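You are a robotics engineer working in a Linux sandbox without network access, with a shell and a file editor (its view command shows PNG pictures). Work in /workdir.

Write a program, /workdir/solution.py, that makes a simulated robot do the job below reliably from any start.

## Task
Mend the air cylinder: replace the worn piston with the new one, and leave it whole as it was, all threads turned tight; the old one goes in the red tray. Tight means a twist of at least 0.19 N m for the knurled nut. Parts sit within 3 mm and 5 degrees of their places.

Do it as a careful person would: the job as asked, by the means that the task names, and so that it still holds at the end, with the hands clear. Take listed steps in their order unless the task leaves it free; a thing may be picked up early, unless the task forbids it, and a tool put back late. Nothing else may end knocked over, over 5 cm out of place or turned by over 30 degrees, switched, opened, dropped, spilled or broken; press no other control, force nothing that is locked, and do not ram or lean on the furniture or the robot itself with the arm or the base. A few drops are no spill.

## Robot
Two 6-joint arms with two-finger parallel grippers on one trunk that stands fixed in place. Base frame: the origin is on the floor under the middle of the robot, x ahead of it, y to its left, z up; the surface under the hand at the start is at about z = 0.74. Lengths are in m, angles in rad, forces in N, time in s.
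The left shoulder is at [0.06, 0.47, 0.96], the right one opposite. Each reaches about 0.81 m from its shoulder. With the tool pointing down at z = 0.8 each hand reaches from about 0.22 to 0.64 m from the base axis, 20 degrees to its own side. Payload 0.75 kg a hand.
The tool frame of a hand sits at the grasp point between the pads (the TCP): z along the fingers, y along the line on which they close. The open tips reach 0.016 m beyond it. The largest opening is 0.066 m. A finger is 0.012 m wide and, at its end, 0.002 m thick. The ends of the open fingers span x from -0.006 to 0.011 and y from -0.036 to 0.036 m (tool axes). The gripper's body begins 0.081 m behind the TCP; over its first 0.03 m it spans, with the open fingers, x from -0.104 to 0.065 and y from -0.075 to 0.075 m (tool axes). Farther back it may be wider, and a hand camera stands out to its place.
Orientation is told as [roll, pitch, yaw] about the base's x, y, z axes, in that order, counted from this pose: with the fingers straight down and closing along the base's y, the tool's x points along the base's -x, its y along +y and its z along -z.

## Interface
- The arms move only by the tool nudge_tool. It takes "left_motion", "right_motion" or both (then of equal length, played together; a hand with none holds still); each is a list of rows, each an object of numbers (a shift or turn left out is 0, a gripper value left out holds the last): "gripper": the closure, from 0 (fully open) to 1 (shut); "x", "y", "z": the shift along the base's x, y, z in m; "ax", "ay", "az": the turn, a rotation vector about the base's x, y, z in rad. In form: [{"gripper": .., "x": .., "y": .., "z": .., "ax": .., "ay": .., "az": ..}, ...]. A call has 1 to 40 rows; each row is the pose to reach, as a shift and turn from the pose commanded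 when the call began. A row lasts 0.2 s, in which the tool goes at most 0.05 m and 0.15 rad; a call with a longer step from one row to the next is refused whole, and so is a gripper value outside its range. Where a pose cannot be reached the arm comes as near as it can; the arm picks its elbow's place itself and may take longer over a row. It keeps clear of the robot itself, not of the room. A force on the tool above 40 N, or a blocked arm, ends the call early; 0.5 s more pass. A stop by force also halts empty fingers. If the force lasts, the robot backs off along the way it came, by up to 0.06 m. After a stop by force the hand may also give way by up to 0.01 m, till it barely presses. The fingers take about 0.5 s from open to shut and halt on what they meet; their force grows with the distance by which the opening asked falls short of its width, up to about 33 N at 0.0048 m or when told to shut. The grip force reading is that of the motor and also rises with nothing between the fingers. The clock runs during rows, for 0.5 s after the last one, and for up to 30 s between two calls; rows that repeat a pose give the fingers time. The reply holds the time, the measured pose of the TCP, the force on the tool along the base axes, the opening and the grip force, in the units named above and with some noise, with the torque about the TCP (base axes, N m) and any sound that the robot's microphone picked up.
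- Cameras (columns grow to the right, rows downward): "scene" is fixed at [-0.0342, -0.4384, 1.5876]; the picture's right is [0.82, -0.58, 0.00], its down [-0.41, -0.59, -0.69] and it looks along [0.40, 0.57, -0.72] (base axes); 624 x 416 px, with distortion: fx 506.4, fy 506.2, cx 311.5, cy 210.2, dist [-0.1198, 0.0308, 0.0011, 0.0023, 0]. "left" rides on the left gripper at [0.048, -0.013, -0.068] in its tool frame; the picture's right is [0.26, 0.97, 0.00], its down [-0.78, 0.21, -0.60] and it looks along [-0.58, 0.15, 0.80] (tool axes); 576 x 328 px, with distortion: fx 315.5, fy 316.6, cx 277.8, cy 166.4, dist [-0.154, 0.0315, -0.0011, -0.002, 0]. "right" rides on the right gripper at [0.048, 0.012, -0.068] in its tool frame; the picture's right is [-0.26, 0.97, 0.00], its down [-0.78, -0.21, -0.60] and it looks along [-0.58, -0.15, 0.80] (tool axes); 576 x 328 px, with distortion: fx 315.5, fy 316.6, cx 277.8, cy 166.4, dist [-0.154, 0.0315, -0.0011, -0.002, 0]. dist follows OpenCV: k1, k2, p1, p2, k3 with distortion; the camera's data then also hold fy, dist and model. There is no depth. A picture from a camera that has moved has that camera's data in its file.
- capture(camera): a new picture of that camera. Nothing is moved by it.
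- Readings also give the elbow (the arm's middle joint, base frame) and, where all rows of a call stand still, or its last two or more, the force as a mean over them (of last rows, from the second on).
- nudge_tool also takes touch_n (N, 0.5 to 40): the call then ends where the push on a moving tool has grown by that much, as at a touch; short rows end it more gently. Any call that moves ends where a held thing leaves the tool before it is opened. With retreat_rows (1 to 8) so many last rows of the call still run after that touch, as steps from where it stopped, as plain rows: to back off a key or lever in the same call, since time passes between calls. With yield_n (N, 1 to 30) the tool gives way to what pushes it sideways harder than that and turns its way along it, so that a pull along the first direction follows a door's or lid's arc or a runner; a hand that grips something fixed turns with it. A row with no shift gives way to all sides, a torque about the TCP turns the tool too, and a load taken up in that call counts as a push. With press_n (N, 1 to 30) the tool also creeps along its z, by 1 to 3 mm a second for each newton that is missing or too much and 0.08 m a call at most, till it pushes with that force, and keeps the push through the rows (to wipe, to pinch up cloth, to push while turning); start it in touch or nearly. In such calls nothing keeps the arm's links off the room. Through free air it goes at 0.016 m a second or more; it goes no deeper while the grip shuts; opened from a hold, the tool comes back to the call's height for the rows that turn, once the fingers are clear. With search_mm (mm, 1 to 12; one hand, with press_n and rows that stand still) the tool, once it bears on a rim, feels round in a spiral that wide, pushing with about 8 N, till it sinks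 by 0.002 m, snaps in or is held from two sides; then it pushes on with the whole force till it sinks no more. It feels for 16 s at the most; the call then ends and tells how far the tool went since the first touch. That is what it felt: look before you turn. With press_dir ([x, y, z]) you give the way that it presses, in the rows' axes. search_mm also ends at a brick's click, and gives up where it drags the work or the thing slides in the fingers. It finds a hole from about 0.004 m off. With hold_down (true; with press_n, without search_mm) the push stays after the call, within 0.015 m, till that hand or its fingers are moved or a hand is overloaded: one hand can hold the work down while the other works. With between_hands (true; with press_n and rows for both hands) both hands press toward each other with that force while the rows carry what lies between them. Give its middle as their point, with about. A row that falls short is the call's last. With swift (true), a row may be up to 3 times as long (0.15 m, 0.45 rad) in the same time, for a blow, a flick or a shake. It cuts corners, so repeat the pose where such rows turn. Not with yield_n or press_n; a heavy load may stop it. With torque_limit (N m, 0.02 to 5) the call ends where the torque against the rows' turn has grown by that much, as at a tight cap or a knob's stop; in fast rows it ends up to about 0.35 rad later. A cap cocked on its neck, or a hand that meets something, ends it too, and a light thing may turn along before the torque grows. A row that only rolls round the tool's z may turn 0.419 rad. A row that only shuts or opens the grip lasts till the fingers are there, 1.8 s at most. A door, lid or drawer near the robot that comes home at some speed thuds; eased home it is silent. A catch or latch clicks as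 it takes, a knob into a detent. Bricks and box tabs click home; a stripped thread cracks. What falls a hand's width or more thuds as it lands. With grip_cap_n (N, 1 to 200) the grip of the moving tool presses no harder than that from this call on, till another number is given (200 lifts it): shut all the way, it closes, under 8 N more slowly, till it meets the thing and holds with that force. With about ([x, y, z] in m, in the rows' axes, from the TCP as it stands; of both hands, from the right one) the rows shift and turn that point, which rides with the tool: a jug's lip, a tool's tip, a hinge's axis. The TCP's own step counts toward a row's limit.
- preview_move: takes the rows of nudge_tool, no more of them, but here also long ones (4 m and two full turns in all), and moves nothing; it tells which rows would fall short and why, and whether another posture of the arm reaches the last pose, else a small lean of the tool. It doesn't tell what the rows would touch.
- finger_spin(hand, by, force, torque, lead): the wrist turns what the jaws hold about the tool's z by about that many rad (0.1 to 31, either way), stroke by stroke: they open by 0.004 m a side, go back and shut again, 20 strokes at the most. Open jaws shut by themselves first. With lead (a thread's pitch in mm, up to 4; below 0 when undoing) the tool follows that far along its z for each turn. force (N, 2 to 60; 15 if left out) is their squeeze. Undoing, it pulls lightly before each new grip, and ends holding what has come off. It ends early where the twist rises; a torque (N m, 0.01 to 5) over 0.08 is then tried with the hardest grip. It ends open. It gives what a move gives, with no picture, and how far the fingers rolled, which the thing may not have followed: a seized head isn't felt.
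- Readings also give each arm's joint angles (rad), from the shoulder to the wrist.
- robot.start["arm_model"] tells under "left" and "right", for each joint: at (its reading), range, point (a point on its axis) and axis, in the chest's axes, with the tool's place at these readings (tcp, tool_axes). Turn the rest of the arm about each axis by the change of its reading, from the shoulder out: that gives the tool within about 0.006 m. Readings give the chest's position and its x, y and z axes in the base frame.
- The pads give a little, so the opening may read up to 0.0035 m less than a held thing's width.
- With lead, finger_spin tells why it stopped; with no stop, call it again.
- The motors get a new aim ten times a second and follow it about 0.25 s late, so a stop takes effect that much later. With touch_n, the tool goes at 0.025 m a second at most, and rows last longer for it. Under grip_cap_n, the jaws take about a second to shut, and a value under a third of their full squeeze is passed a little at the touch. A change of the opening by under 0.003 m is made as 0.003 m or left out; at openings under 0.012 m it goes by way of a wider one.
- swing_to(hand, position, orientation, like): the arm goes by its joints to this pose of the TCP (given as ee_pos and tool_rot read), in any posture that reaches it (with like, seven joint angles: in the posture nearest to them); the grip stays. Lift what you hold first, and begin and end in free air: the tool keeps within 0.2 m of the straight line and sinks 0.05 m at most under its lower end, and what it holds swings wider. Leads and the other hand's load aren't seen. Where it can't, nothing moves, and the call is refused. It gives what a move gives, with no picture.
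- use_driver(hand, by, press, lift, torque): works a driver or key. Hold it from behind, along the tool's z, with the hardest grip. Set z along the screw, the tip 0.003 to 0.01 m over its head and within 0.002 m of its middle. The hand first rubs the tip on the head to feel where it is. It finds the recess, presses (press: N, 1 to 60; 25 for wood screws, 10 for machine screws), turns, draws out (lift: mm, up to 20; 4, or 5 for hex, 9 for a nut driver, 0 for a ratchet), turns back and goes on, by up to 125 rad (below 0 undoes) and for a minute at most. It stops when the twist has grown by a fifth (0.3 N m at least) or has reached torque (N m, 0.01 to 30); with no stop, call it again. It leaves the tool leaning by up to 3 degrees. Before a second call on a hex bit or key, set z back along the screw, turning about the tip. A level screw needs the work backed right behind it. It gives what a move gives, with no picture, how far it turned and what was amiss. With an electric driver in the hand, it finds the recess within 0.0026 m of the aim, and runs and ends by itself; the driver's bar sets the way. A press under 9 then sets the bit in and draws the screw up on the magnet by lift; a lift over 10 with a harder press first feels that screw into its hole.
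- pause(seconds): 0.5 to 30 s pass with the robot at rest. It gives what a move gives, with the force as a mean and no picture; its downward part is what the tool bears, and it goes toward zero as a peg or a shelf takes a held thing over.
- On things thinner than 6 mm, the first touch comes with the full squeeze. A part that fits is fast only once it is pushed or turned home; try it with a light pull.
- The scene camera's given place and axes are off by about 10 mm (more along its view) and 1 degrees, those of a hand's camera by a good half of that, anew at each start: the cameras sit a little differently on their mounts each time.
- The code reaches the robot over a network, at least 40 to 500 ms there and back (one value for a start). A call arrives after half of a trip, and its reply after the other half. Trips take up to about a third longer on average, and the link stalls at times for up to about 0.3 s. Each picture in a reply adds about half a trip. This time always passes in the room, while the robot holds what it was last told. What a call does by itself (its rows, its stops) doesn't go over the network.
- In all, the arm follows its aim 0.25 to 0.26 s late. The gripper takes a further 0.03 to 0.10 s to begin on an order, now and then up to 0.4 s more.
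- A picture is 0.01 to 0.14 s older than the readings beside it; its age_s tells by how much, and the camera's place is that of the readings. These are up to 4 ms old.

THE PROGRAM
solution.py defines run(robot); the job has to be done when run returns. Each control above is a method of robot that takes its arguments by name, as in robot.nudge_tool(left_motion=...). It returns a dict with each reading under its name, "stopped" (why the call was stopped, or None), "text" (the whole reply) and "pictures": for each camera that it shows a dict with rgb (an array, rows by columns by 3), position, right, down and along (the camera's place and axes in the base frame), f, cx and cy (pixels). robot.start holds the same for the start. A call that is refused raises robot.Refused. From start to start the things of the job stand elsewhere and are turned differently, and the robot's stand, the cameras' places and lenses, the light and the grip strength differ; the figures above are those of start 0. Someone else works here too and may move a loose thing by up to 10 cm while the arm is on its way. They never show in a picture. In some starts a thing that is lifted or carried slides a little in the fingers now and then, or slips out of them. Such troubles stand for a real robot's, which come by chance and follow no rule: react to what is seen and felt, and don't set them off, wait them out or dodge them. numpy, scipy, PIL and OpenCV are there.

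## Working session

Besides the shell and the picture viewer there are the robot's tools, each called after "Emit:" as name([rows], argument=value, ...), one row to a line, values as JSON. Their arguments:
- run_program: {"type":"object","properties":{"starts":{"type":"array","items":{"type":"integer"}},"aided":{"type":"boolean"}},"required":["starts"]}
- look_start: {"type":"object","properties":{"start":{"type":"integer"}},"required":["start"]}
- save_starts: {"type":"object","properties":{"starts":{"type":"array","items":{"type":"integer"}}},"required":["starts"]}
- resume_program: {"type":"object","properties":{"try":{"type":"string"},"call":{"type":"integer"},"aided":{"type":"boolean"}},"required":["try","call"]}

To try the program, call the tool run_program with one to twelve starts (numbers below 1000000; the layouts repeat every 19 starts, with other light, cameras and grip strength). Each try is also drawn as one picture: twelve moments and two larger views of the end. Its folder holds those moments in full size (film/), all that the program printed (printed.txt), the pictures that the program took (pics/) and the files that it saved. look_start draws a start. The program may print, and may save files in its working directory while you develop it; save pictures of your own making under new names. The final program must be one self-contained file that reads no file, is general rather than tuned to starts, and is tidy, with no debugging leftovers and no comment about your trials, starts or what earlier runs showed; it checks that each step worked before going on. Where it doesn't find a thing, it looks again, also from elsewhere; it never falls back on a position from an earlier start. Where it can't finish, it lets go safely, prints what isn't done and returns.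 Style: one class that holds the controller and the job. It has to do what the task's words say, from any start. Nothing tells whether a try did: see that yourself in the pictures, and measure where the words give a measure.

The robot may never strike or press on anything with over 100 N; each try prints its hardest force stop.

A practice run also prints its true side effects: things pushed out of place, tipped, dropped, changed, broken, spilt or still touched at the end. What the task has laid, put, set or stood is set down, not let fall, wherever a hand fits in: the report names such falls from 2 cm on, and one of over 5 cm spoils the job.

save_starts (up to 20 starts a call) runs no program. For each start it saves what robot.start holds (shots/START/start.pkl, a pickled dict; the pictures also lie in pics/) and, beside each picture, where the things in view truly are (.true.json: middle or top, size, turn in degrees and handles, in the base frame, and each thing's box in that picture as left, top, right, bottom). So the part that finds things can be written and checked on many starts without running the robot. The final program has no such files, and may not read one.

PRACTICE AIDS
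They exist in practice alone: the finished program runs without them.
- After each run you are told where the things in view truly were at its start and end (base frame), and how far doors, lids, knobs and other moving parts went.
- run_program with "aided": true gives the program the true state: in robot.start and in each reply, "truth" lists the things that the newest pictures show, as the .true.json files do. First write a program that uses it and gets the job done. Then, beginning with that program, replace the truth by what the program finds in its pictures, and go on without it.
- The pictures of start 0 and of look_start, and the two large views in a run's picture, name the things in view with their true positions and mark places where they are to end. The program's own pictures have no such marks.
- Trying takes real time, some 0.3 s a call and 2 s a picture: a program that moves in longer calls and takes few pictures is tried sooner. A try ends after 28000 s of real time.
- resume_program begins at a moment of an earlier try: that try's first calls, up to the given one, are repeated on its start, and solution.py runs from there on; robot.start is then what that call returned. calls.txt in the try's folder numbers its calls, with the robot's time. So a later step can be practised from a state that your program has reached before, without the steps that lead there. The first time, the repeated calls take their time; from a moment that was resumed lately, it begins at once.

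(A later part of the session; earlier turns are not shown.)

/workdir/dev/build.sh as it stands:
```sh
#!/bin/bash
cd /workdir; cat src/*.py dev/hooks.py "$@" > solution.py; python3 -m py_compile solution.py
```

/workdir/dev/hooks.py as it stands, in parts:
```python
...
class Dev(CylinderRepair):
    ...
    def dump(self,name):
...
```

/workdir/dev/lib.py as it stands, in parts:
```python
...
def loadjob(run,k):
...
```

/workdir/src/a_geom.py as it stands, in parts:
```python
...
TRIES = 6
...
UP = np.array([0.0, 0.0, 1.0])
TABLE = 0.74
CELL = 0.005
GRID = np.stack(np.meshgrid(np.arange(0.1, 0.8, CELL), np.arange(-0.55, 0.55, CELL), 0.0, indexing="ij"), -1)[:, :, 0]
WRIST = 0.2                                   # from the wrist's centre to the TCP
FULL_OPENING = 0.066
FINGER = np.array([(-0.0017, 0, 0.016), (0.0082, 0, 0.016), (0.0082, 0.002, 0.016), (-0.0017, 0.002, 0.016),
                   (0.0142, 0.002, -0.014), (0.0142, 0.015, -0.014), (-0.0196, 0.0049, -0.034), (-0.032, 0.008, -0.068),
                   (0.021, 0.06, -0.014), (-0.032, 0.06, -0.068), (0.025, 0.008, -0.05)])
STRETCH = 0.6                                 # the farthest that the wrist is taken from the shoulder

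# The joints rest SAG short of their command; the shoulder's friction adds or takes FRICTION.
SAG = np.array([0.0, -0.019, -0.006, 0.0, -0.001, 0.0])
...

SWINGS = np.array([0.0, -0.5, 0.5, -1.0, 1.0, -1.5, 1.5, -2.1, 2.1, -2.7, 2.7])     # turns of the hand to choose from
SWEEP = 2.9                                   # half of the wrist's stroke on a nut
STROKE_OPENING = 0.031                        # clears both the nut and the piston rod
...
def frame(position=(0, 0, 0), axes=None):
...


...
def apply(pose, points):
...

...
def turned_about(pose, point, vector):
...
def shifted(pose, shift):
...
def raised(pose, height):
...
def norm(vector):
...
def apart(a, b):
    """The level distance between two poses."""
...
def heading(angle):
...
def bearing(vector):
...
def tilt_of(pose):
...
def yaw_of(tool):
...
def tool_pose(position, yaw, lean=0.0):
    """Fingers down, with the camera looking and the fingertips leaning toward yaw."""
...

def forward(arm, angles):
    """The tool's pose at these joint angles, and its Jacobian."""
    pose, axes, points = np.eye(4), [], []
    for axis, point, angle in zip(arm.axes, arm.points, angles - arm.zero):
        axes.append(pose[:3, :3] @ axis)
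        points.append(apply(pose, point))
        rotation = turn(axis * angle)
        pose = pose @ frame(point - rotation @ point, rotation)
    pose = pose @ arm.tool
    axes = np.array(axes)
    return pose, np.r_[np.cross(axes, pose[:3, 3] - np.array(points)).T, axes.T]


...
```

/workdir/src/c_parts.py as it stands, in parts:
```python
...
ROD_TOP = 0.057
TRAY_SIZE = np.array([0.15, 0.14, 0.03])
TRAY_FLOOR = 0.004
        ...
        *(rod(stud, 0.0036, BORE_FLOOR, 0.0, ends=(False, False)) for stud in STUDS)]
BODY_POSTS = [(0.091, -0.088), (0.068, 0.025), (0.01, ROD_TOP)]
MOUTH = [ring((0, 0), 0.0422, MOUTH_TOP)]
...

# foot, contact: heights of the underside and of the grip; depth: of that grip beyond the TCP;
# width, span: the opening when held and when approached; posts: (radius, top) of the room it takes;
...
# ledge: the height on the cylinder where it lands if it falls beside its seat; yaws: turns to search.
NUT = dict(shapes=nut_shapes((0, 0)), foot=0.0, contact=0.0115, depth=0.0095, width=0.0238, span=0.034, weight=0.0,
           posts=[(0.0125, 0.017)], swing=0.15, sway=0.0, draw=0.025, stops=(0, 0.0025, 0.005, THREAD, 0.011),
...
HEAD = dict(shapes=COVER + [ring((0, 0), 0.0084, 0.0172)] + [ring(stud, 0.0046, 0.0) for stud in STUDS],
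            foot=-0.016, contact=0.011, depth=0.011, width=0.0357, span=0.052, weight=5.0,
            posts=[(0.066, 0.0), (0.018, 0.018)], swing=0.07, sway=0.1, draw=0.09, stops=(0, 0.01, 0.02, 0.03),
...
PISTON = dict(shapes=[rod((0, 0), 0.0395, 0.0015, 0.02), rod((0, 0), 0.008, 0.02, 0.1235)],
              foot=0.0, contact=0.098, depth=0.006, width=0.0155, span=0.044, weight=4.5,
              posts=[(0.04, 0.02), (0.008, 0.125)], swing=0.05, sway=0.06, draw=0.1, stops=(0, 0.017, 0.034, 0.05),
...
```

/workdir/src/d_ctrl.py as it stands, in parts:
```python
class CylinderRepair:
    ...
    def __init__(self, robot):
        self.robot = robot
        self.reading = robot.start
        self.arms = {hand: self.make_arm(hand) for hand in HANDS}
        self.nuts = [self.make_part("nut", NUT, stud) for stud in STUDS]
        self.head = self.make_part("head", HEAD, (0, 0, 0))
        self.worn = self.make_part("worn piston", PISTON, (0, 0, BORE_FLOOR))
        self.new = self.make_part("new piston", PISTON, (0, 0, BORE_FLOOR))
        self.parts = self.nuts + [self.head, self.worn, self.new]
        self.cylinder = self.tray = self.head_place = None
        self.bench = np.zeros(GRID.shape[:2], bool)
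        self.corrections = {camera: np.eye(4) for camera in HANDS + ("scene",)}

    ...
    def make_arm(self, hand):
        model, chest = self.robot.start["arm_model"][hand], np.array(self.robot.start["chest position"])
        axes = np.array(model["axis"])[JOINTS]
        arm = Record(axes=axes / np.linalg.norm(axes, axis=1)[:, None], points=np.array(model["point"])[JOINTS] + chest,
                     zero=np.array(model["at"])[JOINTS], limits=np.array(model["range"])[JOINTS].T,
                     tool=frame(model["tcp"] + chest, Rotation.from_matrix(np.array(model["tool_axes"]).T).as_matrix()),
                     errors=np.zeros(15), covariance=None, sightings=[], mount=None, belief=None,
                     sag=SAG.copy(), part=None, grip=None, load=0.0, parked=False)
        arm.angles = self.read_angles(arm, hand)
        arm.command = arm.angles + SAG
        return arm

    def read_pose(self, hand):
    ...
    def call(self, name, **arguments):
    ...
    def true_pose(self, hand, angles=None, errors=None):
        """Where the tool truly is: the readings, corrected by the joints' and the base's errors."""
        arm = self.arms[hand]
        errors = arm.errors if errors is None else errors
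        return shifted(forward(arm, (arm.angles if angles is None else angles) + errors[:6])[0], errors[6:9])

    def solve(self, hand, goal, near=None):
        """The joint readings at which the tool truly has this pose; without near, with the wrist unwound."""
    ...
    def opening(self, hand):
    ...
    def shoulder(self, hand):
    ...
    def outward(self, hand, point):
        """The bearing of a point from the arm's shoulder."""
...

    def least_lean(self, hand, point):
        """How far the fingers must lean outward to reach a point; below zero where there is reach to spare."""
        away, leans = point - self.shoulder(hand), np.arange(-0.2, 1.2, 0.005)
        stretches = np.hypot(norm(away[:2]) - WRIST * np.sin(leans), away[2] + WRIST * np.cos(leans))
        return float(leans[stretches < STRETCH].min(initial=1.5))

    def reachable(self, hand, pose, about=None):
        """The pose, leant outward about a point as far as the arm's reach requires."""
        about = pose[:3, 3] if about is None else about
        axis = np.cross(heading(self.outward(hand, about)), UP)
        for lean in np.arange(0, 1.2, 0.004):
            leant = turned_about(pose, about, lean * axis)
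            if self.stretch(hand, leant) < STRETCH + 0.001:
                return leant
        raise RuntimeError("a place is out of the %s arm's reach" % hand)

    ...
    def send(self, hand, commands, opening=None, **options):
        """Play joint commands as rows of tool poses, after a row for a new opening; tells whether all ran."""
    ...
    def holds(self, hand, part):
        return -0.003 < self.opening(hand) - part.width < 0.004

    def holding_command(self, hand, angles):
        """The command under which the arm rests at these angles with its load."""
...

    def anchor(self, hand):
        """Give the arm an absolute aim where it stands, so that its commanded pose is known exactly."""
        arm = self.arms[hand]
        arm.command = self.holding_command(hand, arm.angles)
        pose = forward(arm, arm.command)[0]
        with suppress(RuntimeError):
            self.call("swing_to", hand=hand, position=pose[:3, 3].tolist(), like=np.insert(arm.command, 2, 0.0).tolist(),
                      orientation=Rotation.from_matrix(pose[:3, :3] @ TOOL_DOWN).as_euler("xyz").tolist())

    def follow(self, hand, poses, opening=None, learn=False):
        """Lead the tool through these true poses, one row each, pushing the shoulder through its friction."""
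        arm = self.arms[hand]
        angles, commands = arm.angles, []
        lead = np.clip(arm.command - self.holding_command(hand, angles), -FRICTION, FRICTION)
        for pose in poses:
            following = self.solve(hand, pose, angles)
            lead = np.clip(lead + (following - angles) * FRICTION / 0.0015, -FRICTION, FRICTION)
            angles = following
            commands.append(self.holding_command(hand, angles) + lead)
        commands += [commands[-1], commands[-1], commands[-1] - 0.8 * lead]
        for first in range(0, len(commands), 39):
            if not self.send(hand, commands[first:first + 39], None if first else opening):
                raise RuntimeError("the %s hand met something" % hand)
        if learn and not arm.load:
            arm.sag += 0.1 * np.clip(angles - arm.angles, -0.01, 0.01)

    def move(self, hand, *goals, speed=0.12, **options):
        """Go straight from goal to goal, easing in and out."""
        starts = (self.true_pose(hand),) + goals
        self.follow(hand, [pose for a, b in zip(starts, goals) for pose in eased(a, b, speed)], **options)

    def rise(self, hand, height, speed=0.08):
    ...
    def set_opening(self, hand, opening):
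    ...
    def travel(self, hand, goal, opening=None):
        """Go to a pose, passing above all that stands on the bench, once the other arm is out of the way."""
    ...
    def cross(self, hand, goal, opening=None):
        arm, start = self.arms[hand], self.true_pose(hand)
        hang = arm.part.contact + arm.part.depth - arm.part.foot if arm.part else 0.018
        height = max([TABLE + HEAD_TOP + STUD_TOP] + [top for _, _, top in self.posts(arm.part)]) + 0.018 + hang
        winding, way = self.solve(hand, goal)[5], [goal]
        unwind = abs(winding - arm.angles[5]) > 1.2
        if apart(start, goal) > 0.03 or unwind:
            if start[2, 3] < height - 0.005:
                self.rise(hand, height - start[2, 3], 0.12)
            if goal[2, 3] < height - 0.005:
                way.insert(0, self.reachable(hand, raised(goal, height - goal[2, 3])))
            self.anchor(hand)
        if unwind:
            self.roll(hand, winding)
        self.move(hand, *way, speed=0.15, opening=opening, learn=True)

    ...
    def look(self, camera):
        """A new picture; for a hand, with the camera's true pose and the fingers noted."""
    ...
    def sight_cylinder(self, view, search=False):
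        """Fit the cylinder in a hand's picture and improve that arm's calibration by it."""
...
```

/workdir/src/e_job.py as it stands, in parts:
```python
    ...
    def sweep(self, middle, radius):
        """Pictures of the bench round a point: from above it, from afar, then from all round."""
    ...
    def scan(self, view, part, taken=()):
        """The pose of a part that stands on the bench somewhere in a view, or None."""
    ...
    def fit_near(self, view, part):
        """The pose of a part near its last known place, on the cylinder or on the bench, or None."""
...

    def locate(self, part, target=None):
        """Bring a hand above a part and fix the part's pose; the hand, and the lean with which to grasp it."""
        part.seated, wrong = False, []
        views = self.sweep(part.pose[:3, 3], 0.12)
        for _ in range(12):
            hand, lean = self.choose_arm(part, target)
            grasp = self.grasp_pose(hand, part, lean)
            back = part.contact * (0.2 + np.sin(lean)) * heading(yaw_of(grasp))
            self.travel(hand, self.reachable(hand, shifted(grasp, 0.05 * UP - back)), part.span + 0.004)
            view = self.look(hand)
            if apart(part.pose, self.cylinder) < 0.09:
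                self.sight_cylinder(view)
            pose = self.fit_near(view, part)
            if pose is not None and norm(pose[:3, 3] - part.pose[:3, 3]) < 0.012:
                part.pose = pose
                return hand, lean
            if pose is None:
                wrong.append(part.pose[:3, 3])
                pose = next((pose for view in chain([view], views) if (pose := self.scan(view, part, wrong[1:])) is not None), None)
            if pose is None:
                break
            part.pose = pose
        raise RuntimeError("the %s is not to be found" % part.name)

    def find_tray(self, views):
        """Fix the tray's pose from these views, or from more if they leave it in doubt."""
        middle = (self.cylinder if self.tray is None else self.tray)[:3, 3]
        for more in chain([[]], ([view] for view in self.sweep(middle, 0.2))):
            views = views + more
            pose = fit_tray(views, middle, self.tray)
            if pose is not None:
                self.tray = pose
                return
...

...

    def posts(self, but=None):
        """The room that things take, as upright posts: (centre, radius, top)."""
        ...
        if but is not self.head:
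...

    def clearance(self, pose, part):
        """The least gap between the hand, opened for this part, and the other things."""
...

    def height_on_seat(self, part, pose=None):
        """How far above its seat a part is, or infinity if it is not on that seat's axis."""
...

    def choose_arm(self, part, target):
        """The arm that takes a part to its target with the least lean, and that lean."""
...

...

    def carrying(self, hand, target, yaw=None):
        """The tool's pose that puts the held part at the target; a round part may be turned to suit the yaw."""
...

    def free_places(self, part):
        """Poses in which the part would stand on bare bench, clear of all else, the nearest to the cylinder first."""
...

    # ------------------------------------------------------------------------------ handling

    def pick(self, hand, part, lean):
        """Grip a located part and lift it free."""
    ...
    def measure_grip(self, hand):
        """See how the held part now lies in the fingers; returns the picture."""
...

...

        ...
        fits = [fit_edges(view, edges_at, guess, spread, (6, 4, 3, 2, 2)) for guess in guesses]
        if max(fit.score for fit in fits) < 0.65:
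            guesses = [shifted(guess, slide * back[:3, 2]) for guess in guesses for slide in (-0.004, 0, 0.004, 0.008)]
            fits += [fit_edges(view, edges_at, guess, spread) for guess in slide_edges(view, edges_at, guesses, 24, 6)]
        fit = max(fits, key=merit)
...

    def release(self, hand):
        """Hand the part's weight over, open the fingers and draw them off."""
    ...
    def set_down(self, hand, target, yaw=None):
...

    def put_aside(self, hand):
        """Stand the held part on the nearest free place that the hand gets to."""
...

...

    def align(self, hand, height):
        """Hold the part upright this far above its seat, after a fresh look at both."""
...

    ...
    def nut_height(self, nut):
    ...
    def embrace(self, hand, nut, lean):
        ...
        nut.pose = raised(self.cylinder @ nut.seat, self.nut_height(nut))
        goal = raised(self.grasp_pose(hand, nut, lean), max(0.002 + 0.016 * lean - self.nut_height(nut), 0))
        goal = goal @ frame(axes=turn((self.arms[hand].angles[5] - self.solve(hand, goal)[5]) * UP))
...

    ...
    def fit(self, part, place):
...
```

View /tmp/o.png

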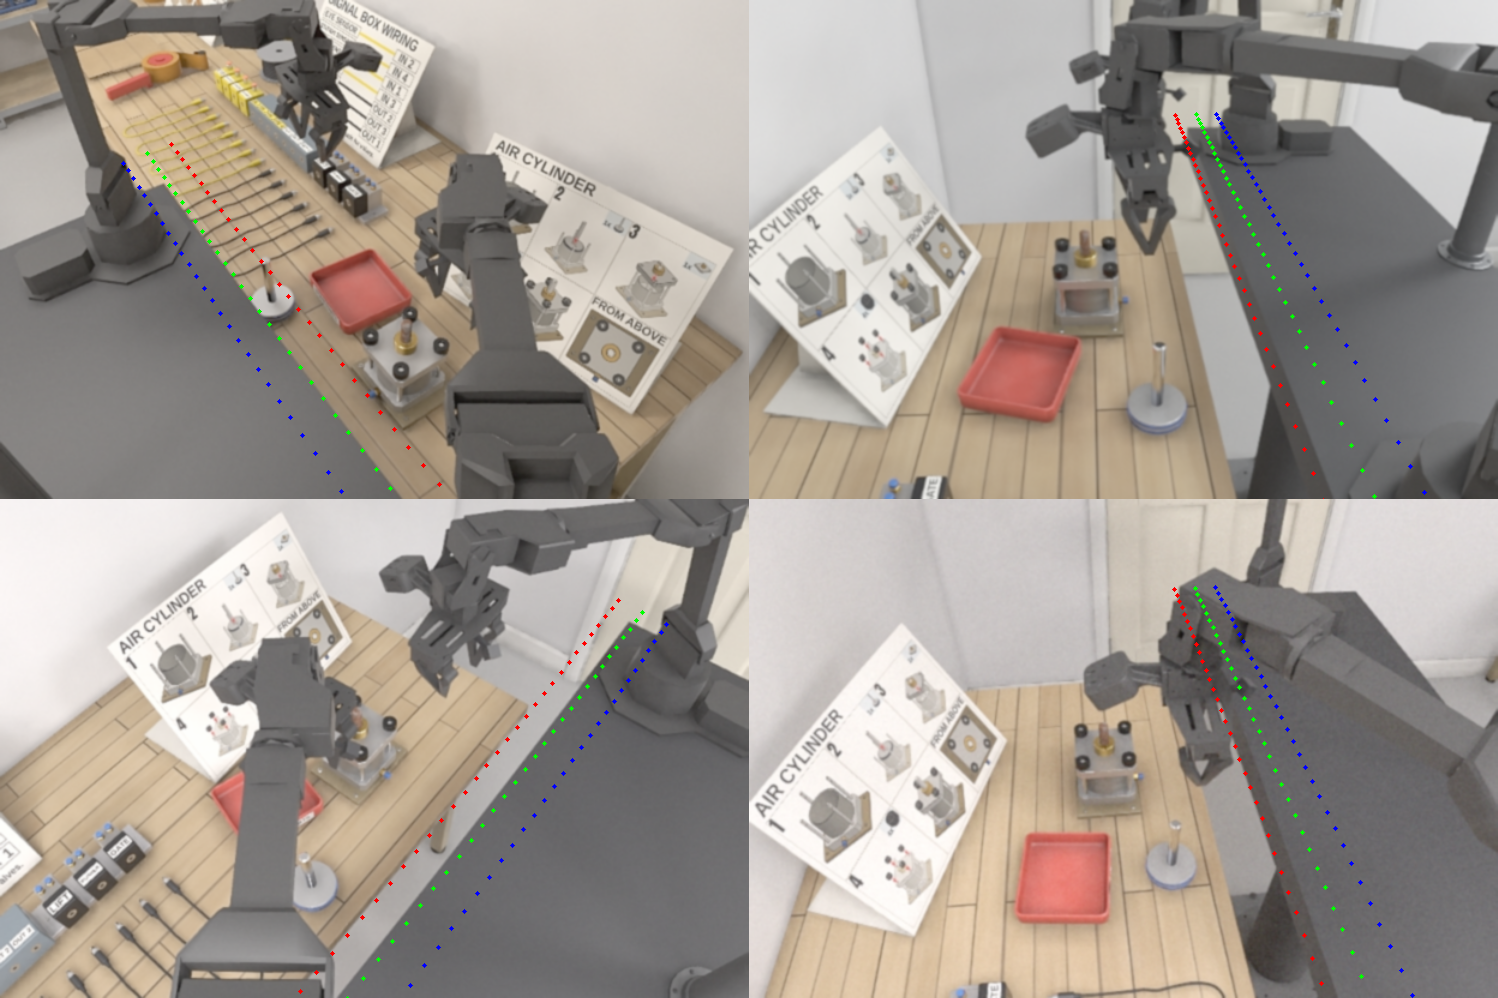

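```bash
cd /workdir && cat > solution.py <<'E'
def run(robot):
    def show(r):
        t=[t for t in robot.capture(camera='right')['truth'] if t['name']=='knurled nut']
        t=min(t,key=lambda t:abs(t['centre'][0]-.288)+abs(t['centre'][1]+.048))
        print(r['right_ee_pos'],r['right_ft_force'],r['right_opening'],t['centre'],t['tilt'])
    show(robot.start)
    for k in range(8):
        show(robot.nudge_tool(right_motion=[{'z':0.002},{'z':0.004}]))
E
```

```text
(no output)
```

Emit:
resume_program(try="017_start0", call=76, aided=true)

```text
start 0: the program ran to its end; ended at 192 s after 17 calls; force stops 0; side effects: cy nut2 is still touched; picture: runs/022_start0/film.png
truly, at the start (base frame, m): new piston middle [0.231, 0.255, 0.802], turned -117.0 degrees; cylinder head middle [0.326, -0.01, 0.839], turned -90.0 degrees; knurled nut middle [0.288, 0.028, 0.846], turned -90.0 degrees; knurled nut middle [0.364, 0.028, 0.846], turned -90.0 degrees; knurled nut middle [0.288, -0.048, 0.846], turned -90.0 degrees; knurled nut middle [0.364, -0.048, 0.846], turned -90.0 degrees; worn piston middle [0.326, -0.01, 0.832], turned -90.0 degrees; red tray top [0.376, 0.187, 0.744], turned -95.0 degrees; red tray middle [0.376, 0.187, 0.755], turned -95.0 degrees; cylinder leaflet middle [0.635, -0.053, 0.873], turned -79.0 degrees; black plug middle [0.412, 0.365, 0.746], turned -90.0 degrees; black lead middle [0.288, 0.39, 0.743]; black plug middle [0.412, 0.415, 0.746], turned -90.0 degrees; black plug middle [0.412, 0.465, 0.746], turned -90.0 degrees; black lead middle [0.288, 0.49, 0.743]; black plug middle [0.412, 0.515, 0.746], turned -90.0 degrees
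truly, at the end (base frame, m): new piston middle [0.231, 0.255, 0.802], turned -117.0 degrees; cylinder head middle [0.326, -0.01, 0.839], turned -90.0 degrees; knurled nut middle [0.288, 0.028, 0.846], turned -90.0 degrees; knurled nut middle [0.287, -0.049, 0.868], turned 67.0 degrees; red tray top [0.376, 0.187, 0.744], turned -95.0 degrees; red tray middle [0.376, 0.187, 0.755], turned -95.0 degrees; black lead middle [0.288, 0.39, 0.743]; black lead middle [0.288, 0.49, 0.743]; black plug middle [0.412, 0.415, 0.746], turned -90.0 degrees; black plug middle [0.412, 0.465, 0.746], turned -90.0 degrees; black plug middle [0.412, 0.365, 0.746], turned -90.0 degrees; cylinder leaflet middle [0.635, -0.053, 0.873], turned -79.0 degrees; black plug middle [0.412, 0.515, 0.746], turned -90.0 degrees; black plug middle [0.412, 0.564, 0.746], turned -90.0 degrees
[0.2884, -0.0472, 0.8656] [0.0, 0.8, -1.3] 0.0232 [0.288, -0.048, 0.854] 0
[0.2884, -0.0474, 0.8668] [0.2, -0.2, -1.0] 0.0232 [0.288, -0.048, 0.855] 0
[0.2884, -0.0476, 0.8678] [1.4, 3.3, -3.3] 0.0232 [0.288, -0.049, 0.856] 0
[0.2883, -0.0474, 0.8698] [1.1, 2.3, -3.9] 0.0232 [0.288, -0.049, 0.858] 0
[0.2876, -0.0484, 0.8719] [1.4, 1.1, -1.7] 0.0232 [0.287, -0.05, 0.86] 0
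[0.287, -0.0489, 0.8734] [0.3, 2.0, -2.4] 0.0232 [0.287, -0.05, 0.857] 12
[0.2865, -0.0492, 0.8764] [0.5, 0.6, -1.8] 0.0232 [0.286, -0.05, 0.861] 12
[0.2867, -0.049, 0.8805] [0.5, 0.7, -2.7] 0.0232 [0.287, -0.05, 0.865] 12
[0.2867, -0.0485, 0.8845] [-0.4, 0.3, -1.5] 0.0232 [0.287, -0.05, 0.868] 12
```

```bash
cd /workdir && cat > dev/e14.py <<'E'
def run(robot):
    j=Dev.load(robot,'/workdir/runs/017_start13/s3.pkl'); rng=np.random.default_rng(0); out=[]
    j.call('pause',seconds=0.5)
    for h,load,cases in (('right',4.5,[(0,.42),(0,.5),(.3,.53),(.6,.58)]),('left',0,[(0,.4),(0,.5),(0,.56),(.5,.62)])):
      a=j.arms[h]; a.load=load; j.anchor(h)
      def go(c,st=0.03):
        n=min(int(np.abs(c-a.command).max()/st)+2,38); p=a.angles.copy(); c0=a.command.copy()
        j.send(h,list(np.linspace(a.command,c,n+1)[1:])+[c,c]); out.append((h,load,c0,c,p,a.angles.copy()))
      b=-0.1 if h=='right' else -0.5
      q=a.angles.copy(); q[0]=b; go(j.holding_command(h,q))
      for lean,r in cases:
        P=tool_pose(j.shoulder(h)*[1,1,0]+r*heading(b)+0.93*UP,b,lean)
        c=j.holding_command(h,j.solve(h,P)); go(c)
        for k in range(8):
            go(c+rng.choice([-1,1],6)*np.array([.03,.035,.035,.03,.03,.1])*rng.uniform(.6,1,6),0.02)
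    pickle.dump(out,open('trace.pkl','wb'))
E
dev/build.sh dev/e14.py
```

```text
(no output)
```

Emit:
resume_program(try="017_start13", call=235)

```text
start 13: the program ran to its end; ended at 823 s after 77 calls; force stops 0; side effects: cy worn is still touched; picture: runs/023_start13/film.png
truly, at the start (base frame, m): new piston middle [0.336, 0.075, 0.802], turned 49.0 degrees; cylinder head middle [0.426, -0.11, 0.839], turned -90.0 degrees; knurled nut middle [0.388, -0.072, 0.846], turned -90.0 degrees; knurled nut middle [0.464, -0.072, 0.846], turned -90.0 degrees; knurled nut middle [0.388, -0.148, 0.846], turned -90.0 degrees; knurled nut middle [0.464, -0.148, 0.846], turned -90.0 degrees; worn piston middle [0.426, -0.11, 0.832], turned -90.0 degrees; red tray top [0.504, 0.082, 0.744], turned -96.0 degrees; red tray middle [0.504, 0.082, 0.755], turned -96.0 degrees; black lead middle [0.388, 0.29, 0.743]; black plug middle [0.512, 0.265, 0.746], turned -90.0 degrees; black lead middle [0.388, 0.39, 0.743]
truly, at the end (base frame, m): new piston middle [0.336, 0.075, 0.802], turned 49.0 degrees; cylinder head middle [0.342, -0.289, 0.757], turned -90.0 degrees; knurled nut middle [0.295, -0.01, 0.749], turned -43.0 degrees; knurled nut middle [0.46, -0.287, 0.749], turned -111.0 degrees; knurled nut middle [0.508, -0.248, 0.749], turned -110.0 degrees; knurled nut middle [0.511, -0.317, 0.749], turned -116.0 degrees; worn piston middle [0.648, -0.493, 0.885], turned -147.0 degrees; red tray top [0.504, 0.082, 0.744], turned -96.0 degrees; red tray middle [0.504, 0.082, 0.755], turned -96.0 degrees; black plug middle [0.512, 0.265, 0.746], turned -90.0 degrees; black plug middle [0.512, 0.315, 0.746], turned -90.0 degrees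; black plug middle [0.512, 0.365, 0.746], turned -90.0 degrees; cylinder leaflet middle [0.767, -0.07, 0.873], turned -106.0 degrees; black lead middle [0.388, 0.29, 0.743]; black plug middle [0.512, 0.415, 0.746], turned -90.0 degrees; black plug middle [0.512, 0.464, 0.746], turned -90.0 degrees
```

```bash
cd /workdir && cat runs/023_start13/dev.log; cat > /tmp/a.py <<'E'
exec(open('/workdir/dev/lib.py').read())
j=loadjob('017_start13',3); T=pickle.load(open('/workdir/runs/023_start13/trace.pkl','rb'))
def tau(a,q,load):
    P,J=forward(a,q); Jw=J[2]+np.cross(J[3:].T,-WRIST*P[:3,2])[:,2]
    Je=np.zeros(6); Je[1]=J[2,1]-J[2,2]*np.sign(J[3:,1]@J[3:,2])
    return .843*Je+.948*Jw+.365*J[2], J[2]*load/9.81
for k in range(6):
    X=[];Y=[]
    for h,load,c0,c,p,q in T:
        if abs(q[k]-p[k])<0.012: continue
        g,l=tau(j.arms[h],q,load); s=np.sign(q[k]-p[k])
        X.append([1,g[k],l[k],s,s*abs(g[k]+l[k])]); Y.append((c[k]-q[k])*1e3)
    X=np.array(X);Y=np.array(Y)
    for cols in ([0,1,2,3,4],[1,2,3,4],[1,2,4],[1,2,3]):
        w=np.linalg.lstsq(X[:,cols],Y,rcond=None)[0]; print(k,len(Y),cols,w.round(1),'sd %.2f'%np.std(Y-X[:,cols]@w),'range g',X[:,1].min().round(2),X[:,1].max().round(2))
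E
python3 /tmp/a.py
```

```text
0 46 [0, 1, 2, 3, 4] [0.3 0.  0.  2.  0. ] sd 1.46 range g 0.0 0.0
0 46 [1, 2, 3, 4] [0. 0. 2. 0.] sd 1.46 range g 0.0 0.0
0 46 [1, 2, 4] [0. 0. 0.] sd 2.44 range g 0.0 0.0
0 46 [1, 2, 3] [0. 0. 2.] sd 1.46 range g 0.0 0.0
1 50 [0, 1, 2, 3, 4] [ 1.9 26.6 40.6  4.4 12. ] sd 2.67 range g -0.96 -0.61
1 50 [1, 2, 3, 4] [24.4 39.8  4.6 11.7] sd 2.68 range g -0.96 -0.61
1 50 [1, 2, 4] [24.3 40.1 16.8] sd 2.77 range g -0.96 -0.61
1 50 [1, 2, 3] [24.5 39.  15.2] sd 3.15 range g -0.96 -0.61
2 42 [0, 1, 2, 3, 4] [-9.5 -5.2 40.3 11.4 -9.4] sd 3.70 range g -0.43 -0.36
2 42 [1, 2, 3, 4] [ 19.   40.2  11.7 -10.1] sd 3.73 range g -0.43 -0.36
2 42 [1, 2, 4] [21.7 32.8 13.3] sd 4.14 range g -0.43 -0.36
2 42 [1, 2, 3] [20.  37.3  6.8] sd 3.80 range g -0.43 -0.36
3 42 [0, 1, 2, 3, 4] [   1.3   73.7 -677.3    1.2  467.7] sd 2.53 range g -0.0 0.01
3 42 [1, 2, 3, 4] [-320.   179.4    2.1  224.2] sd 2.56 range g -0.0 0.01
3 42 [1, 2, 4] [-291.8 -206.8  669.5] sd 2.70 range g -0.0 0.01
3 42 [1, 2, 3] [-280.1  359.7    2.8] sd 2.60 range g -0.0 0.01
4 49 [0, 1, 2, 3, 4] [ 1.  90.6 47.6  2.7  6.5] sd 3.84 range g -0.04 0.01
4 49 [1, 2, 3, 4] [61.1 48.5  2.9  4.3] sd 3.87 range g -0.04 0.01
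4 49 [1, 2, 4] [83.2 33.  51.7] sd 4.45 range g -0.04 0.01
4 49 [1, 2, 3] [61.6 48.3  3. ] sd 3.88 range g -0.04 0.01
5 54 [0, 1, 2, 3, 4] [    -0.    5022.9 -94283.7      3.1  -1746.1] sd 2.99 range g -0.0 0.0
5 54 [1, 2, 3, 4] [  5036.4 -94431.3      3.1  -1752.7] sd 2.99 range g -0.0 0.0
5 54 [1, 2, 4] [-17895.7 -38402.8 121822. ] sd 3.66 range g -0.0 0.0
5 54 [1, 2, 3] [  4350.4 -91894.6      3. ] sd 2.99 range g -0.0 0.0
```

```bash
cd /workdir && cp -r src dev/src_v1 && python3 - <<'E'
def sub(p,old,new,cnt=1):
    s=open(p).read(); assert s.count(old)>=1,(p,old); open(p,'w').write(s.replace(old,new))
def cut(p,a,b,new):
    s=open(p).read(); i=s.index(a); k=s.index(b,i); open(p,'w').write(s[:i]+new+s[k:])
A,B,C,D,J='src/a_geom.py','src/b_vision.py','src/c_parts.py','src/d_ctrl.py','src/e_job.py'
cut(A,"# The joints rest SAG short","SWINGS =",'''STRENGTH = 1.14                               # the moment, in kg m, that the shoulder is asked to lift
MAX_LEAN = 0.65                               # beyond it, a part is set down on the way and gripped anew

# The joints rest short of their command by a sag, give or take their friction;
# at the shoulder, both grow with its moment.
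SAG = np.array([0.0, 0.0, -0.0075, 0.0, -0.001, 0.0])
SAG_BY_MOMENT = np.array([0.0, -0.0245, 0.0, 0.0, 0.0, 0.0])
FRICTION = np.array([0.0015, 0.0, 0.005, 0.0, 0.0, 0.0])
FRICTION_BY_MOMENT = np.array([0.0, 0.016, 0.0, 0.0, 0.0, 0.0])
STIFFNESS = np.array([86.0, 250.0, 250.0, 60.0, 100.0, 7.7])

''')
sub(A,"def forward(arm, angles):",'''def shoulder_moment(wrist_out, wrist_up, tip_out, load):
    """What arm and load weigh on the shoulder, in kg m, from where the wrist and the TCP are."""
    upper, fore, stretch = 0.306, 0.3, np.hypot(wrist_out, wrist_up)
    bend = np.arccos(np.clip((stretch ** 2 + upper ** 2 - fore ** 2) / (2 * stretch * upper), -1, 1))
    elbow_out = upper * np.cos(np.arctan2(wrist_up, wrist_out) + bend)
    return 0.843 * elbow_out + 0.948 * wrist_out + (0.365 + load / 9.81) * tip_out


def forward(arm, angles):''')
sub(A,"FULL_OPENING = 0.066\n","FULL_OPENING = 0.066\nTIP = 0.016                                   # from the TCP to the fingers' ends\n")
# parts
sub(C,"BODY_POSTS = [(0.091, -0.088), (0.068, 0.025), (0.01, ROD_TOP)]","BODY_POSTS = [(0.088, -0.088), (0.068, 0.025)]")
sub(C,"# foot, contact: heights of the underside and of the grip; depth: of that grip beyond the TCP;","# foot, contact, tips: heights of the underside, of the grip's middle and of the fingers' ends;")
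sub(C,"depth=0.0095","tips=0.002"); sub(C,"contact=0.011, depth=0.011","contact=0.011, tips=0.0025"); sub(C,"depth=0.006","tips=0.086")
# ctrl
sub(D,"self.cylinder = self.tray = self.head_place = None\n","self.cylinder = self.tray = None\n        self.reserved = []\n")
sub(D,"sag=SAG.copy(), part=None","sag=SAG.copy(), strength=STRENGTH, part=None")
sub(D,"        arm.command = arm.angles + SAG\n","        arm.command = arm.angles\n")
cut(D,"    def least_lean","    def reachable",'''    def moment(self, hand, pose, load):
        wrist, tip = apply(pose, [(0, 0, -WRIST), (0, 0, 0)]) - self.arms[hand].points[1]
        return shoulder_moment(norm(wrist[:2]), wrist[2], norm(tip[:2]), load)

    def least_lean(self, hand, point, load=0.0):
        """How far the fingers must lean outward to lift a load at a point; below zero where there is some to spare."""
        away, leans = point - self.shoulder(hand), np.arange(-0.2, 1.2, 0.005)
        out, up = norm(away[:2]) - WRIST * np.sin(leans), away[2] + WRIST * np.cos(leans)
        able = (np.hypot(out, up) < STRETCH) & (shoulder_moment(out, up, norm(away[:2]), load) < self.arms[hand].strength)
        return float(leans[able].min(initial=1.5))

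''')
sub(D,"return -0.003 < self.opening(hand) - part.width < 0.004","return 0.6 * part.width < self.opening(hand) < part.width + 0.005")
cut(D,"        arm = self.arms[hand]\n        return angles + arm.sag","    def anchor",'''        arm = self.arms[hand]
        pose, jacobian = forward(arm, angles)
        return angles + arm.sag + SAG_BY_MOMENT * self.moment(hand, pose, 0.0) + jacobian[2] * arm.load / STIFFNESS

''')
cut(D,"    def follow","    def move",'''    def follow(self, hand, poses, opening=None, learn=False):
        """Lead the tool through these true poses, one row each, pushing the joints through their friction."""
        arm = self.arms[hand]
        angles, commands = arm.angles, []
        lead = arm.command - self.holding_command(hand, angles)
        for pose in poses:
            following = self.solve(hand, pose, angles)
            friction = FRICTION + FRICTION_BY_MOMENT * self.moment(hand, pose, arm.load)
            lead = np.clip(np.clip(lead, -friction, friction) + (following - angles) * friction / 0.0015, -friction, friction)
            angles = following
            commands.append(self.holding_command(hand, angles) + lead)
        commands += [commands[-1], commands[-1], commands[-1] - 0.8 * lead]
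        for first in range(0, len(commands), 39):
            if not self.send(hand, commands[first:first + 39], None if first else opening):
                if arm.load:
                    arm.strength = min(arm.strength, max(self.moment(hand, self.read_pose(hand), arm.load) - 0.06, 1.0))
                raise RuntimeError("the %s arm was held up" % hand)
        if learn and not arm.load:
            arm.sag += 0.1 * np.clip(angles - arm.angles, -0.01, 0.01)

''')
sub(D,"hang = arm.part.contact + arm.part.depth - arm.part.foot if arm.part else 0.018","hang = start[2, 3] - arm.part.pose[2, 3] - arm.part.foot if arm.part else TIP")
# job
cut(J,"    def locate(","    def find_tray",'''    def locate(self, part, plan):
        """Bring a hand above a part and fix the part's pose; returns the plan made for it there."""
        part.seated, wrong = False, []
        views = self.sweep(part.pose[:3, 3], 0.12)
        for _ in range(12):
            trip = plan()
            grasp = self.grasp_pose(trip.hand, part, trip.lean)
            back = part.contact * (0.2 + np.sin(trip.lean)) * heading(yaw_of(grasp))
            self.travel(trip.hand, self.reachable(trip.hand, shifted(grasp, 0.05 * UP - back)), part.span + 0.004)
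            view = self.look(trip.hand)
            if apart(part.pose, self.cylinder) < 0.09:
                self.sight_cylinder(view)
            pose = self.fit_near(view, part)
            if pose is not None and norm(pose[:3, 3] - part.pose[:3, 3]) < 0.012:
                part.pose = pose
                return trip
            if pose is None:
                wrong.append(part.pose[:3, 3])
                pose = next((pose for view in chain([view], views) if (pose := self.scan(view, part, wrong[1:])) is not None), None)
            if pose is None:
                break
            part.pose = pose
        raise RuntimeError("the %s is not to be found" % part.name)

''')
cut(J,"    def posts(","    def clearance",'''    def posts(self, but=None, reserved=()):
        """The room that things take, as upright posts: (centre, radius, top)."""
        things = [(part.pose, part.posts) for part in self.parts if part is not but]
        things += [(self.cylinder, BODY_POSTS), (self.tray, [(norm(TRAY_SIZE[:2]) / 2, TRAY_SIZE[2])]), *reserved]
        return [(pose[:2, 3], radius, pose[2, 3] + top) for pose, posts in things if pose is not None for radius, top in posts]

''')
cut(J,"    def choose_arm","    def carrying",'''    def home(self, part):
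        """Where a part is to end."""
        return raised(self.tray, TRAY_FLOOR) if part is self.worn else self.cylinder @ part.seat

    def lean_at(self, hand, part, pose, lifting):
        """The least lean with which an arm takes a part from this pose, or only lowers it there."""
        lift, sway = 0.03, 0.0
        if self.height_on_seat(part, pose) < np.inf:
            pose, lift, sway, lifting = self.cylinder @ part.seat, part.draw, part.sway, True
        point = pose[:3, 3] + (part.tips + TIP) * UP
        return max(self.least_lean(hand, point + lift * UP) + sway, self.least_lean(hand, point, part.weight * lifting), 0.0)

    def trip(self, part, start, end):
        """The arm and the lean that serve best to take a part from one pose to another."""
        trips = []
        for hand, arm in self.arms.items():
            lean = max(self.lean_at(hand, part, start, True), self.lean_at(hand, part, end, False))
            over_rod = max(heading(self.outward(hand, self.cylinder[:3, 3])) @ apply(frame(axes=self.cylinder[:3, :3]), part.seat[:3, 3]), 0)
            cost = lean * (1 + 30 * over_rod) + 0.1 * norm(start[:3, 3] - self.shoulder(hand)) + 0.015 * arm.parked
            trips.append(Record(hand=hand, lean=lean, cost=cost, place=end, home=False))
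        return min(trips, key=lambda trip: trip.cost)

    def trip_aside(self, part):
        """The trip to that free place which makes both it and the later trip home easiest."""
        options = []
        for place in self.free_places(part, self.cylinder)[::2]:
            there, onward = self.trip(part, part.pose, place), self.trip(part, place, self.home(part))
            there.cost += onward.cost + 2 * max(onward.lean - MAX_LEAN, 0) + 0.3 * apart(place, self.cylinder)
            there.onward = onward.lean
            options.append(there)
        if not options:
            raise RuntimeError("there is no free place for the %s" % part.name)
        return min(options, key=lambda trip: trip.cost)

    def trip_home(self, part):
        """The trip home or, where that takes too much lean, to a place from which it takes less."""
        direct = self.trip(part, part.pose, self.home(part))
        direct.home = True
        if direct.lean > MAX_LEAN:
            with suppress(RuntimeError):
                aside = self.trip_aside(part)
                if aside.onward < direct.lean - 0.1:
                    return aside
        return direct

    def grasp_pose(self, hand, part, lean):
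        """The tool's pose for gripping a part, turned so that the hand is clear of other things."""
        contact, out = apply(part.pose, part.contact * UP), self.outward(hand, part.pose[:3, 3])
        depth = TIP - (part.contact - part.tips - FINGER[1, 0] * np.sin(lean)) / np.cos(lean)
        if part is self.head:
            yaws = [self.outward(hand, self.cylinder[:3, 3]) + bearing(part.pose[:3, 0]) - bearing(self.cylinder[:3, 0])]
        else:
            yaws = [out] if self.height_on_seat(part) < np.inf else out + SWINGS[np.abs(SWINGS) * lean < 0.25]
        poses = [self.reachable(hand, tool_pose(contact, yaw, lean) @ frame((0, 0, -depth)), contact) for yaw in yaws]
        return max(poses, key=lambda pose: min(self.clearance(pose, part), 0.012) - 1e-3 * tilt_of(pose) * (tilt_of(pose) > lean + 0.01))

''')
cut(J,"    def free_places","    # ------------------------------------------------------------------------------ handling",'''    def free_places(self, part, near):
        """Poses in which the part would stand on bare bench, clear of all else, the nearest to a pose first."""
        radius = part.posts[0][0]
        room = cv2.distanceTransform(self.bench.astype(np.uint8), cv2.DIST_L2, 5) * CELL
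        free = (room > max(0.9 * radius, 0.03)) & (GRID[..., 0] > 0.26 + radius / 2) & (GRID[..., 0] < self.cylinder[0, 3] + 0.08)
        free &= np.abs(GRID[..., 1] - self.cylinder[1, 3]) < 0.33
        for centre, size, _ in self.posts(part, [(pose, posts) for pose, posts in self.reserved if posts is not part.posts]):
            free &= np.linalg.norm(GRID[..., :2] - centre, axis=-1) > size + max(radius + 0.012, 0.045)
        cells = GRID[::2, ::2][free[::2, ::2]] + (TABLE - part.foot) * UP
        return [frame(cell, self.cylinder[:3, :3]) for cell in cells[np.linalg.norm(cells - near[:3, 3], axis=1).argsort()]]

''')
sub(J,'''        if max(fit.score for fit in fits) < 0.65:
            guesses = [shifted(guess, slide * back[:3, 2]) for guess in guesses for slide in (-0.004, 0, 0.004, 0.008)]
''','''        if max(fit.score for fit in fits) < 0.75:
            guesses = [back @ shifted(turned_about(arm.grip, contact, (0, step * part.swing, 0)), slide * UP)
                       for step in range(-5, 6) for slide in (-0.004, 0, 0.004, 0.008)]
''')
cut(J,"    def put_aside","    def align",'''    def put_aside(self, hand, near):
        """Stand the held part on the free place nearest to a pose that the hand gets to."""
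        arm, best = self.arms[hand], (np.inf, None, None)
        for target in self.free_places(arm.part, near):
            distance = apart(target, near)
            if distance > best[0]:
                break
            for swing in SWINGS[:5]:
                yaw = self.outward(hand, target[:3, 3]) + swing
                with suppress(RuntimeError):
                    pose = self.carrying(hand, target, yaw)
                    tilt = tilt_of(pose @ arm.grip)
                    cost = distance + tilt + 0.02 * abs(swing)
                    if tilt < 0.25 and cost < best[0] and self.clearance(pose, arm.part) > 0.012:
                        best = (cost, target, yaw)
        if best[1] is None:
            raise RuntimeError("there is no free place for the %s" % arm.part.name)
        self.set_down(hand, *best[1:])

    def let_go(self, hand):
        """Lower the held part onto whatever is under it, and release it."""
        arm = self.arms[hand]
        with suppress(RuntimeError):
            drop = arm.part.pose[2, 3] + arm.part.foot - TABLE
            for _ in range(int(drop / 0.008) + 2):
                goal = raised(self.true_pose(hand), -0.008)
                self.move(hand, goal, speed=0.04)
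                if self.true_pose(hand)[2, 3] > goal[2, 3] + 0.006:
                    break
        if arm.part:
            self.release(hand)

    def recover(self):
        """After a mishap, stand whatever the hands still hold on the bench and draw them off."""
        for hand, arm in self.arms.items():
            if arm.part:
                with suppress(RuntimeError):
                    over = self.cylinder[2, 3] + arm.part.seat[2, 3] + arm.part.draw - arm.part.pose[2, 3]
                    self.rise(hand, max(over, 0.01) if apart(arm.part.pose, self.cylinder) < 0.09 else 0.02, 0.04)
                    self.measure_grip(hand)
                    self.put_aside(hand, arm.part.pose)
            with suppress(RuntimeError):
                if arm.part:
                    self.let_go(hand)
                elif not arm.parked:
                    self.anchor(hand)
                    self.set_opening(hand, max(self.opening(hand) + 0.008, STROKE_OPENING))
                    self.rise(hand, 0.05)

    def persist(self, attempt, aim):
        """Repeat an attempt, recovering from mishaps, till it tells that it has succeeded."""
        trouble = "it did not work to " + aim
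        for _ in range(TRIES):
            try:
                if attempt():
                    return
            except RuntimeError as mishap:
                trouble = mishap
                self.recover()
        raise RuntimeError(trouble)

    def bring(self, part, plan, arrived, put_home=None):
        """Take a part to where it belongs, as often as it takes for it to be seen there."""
        def attempt():
            trip = self.locate(part, lambda: self.trip(part, part.pose, part.pose) if arrived() else plan(part))
            if arrived():
                return True
            trip = trip if trip.place is not part.pose and norm(trip.place[:3, 3] - part.pose[:3, 3]) > 0.013 else plan(part)
            self.pick(trip.hand, part, trip.lean)
            if trip.home:
                put_home(trip.hand, part, trip.lean)
            else:
                self.put_aside(trip.hand, trip.place)
            return False

        self.persist(attempt, "move the " + part.name)

''')
sub(J,"max(0.002 + 0.016 * lean - self.nut_height(nut), 0))","max(0.005 + 0.008 * lean - self.nut_height(nut), 0))")
E
grep -n "choose_arm\|head_place\|\.depth\|self.locate" src/*.py
```

```text
src/e_job.py:319:            trip = self.locate(part, lambda: self.trip(part, part.pose, part.pose) if arrived() else plan(part))
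src/e_job.py:421:        hand, lean = self.locate(nut)
src/e_job.py:465:        self.head_place = next(iter(self.free_places(self.head)), None)
src/e_job.py:476:            left.sort(key=lambda nut: self.arms[self.choose_arm(nut, None)[0]].parked)
src/e_job.py:481:        self.head_place = None
```

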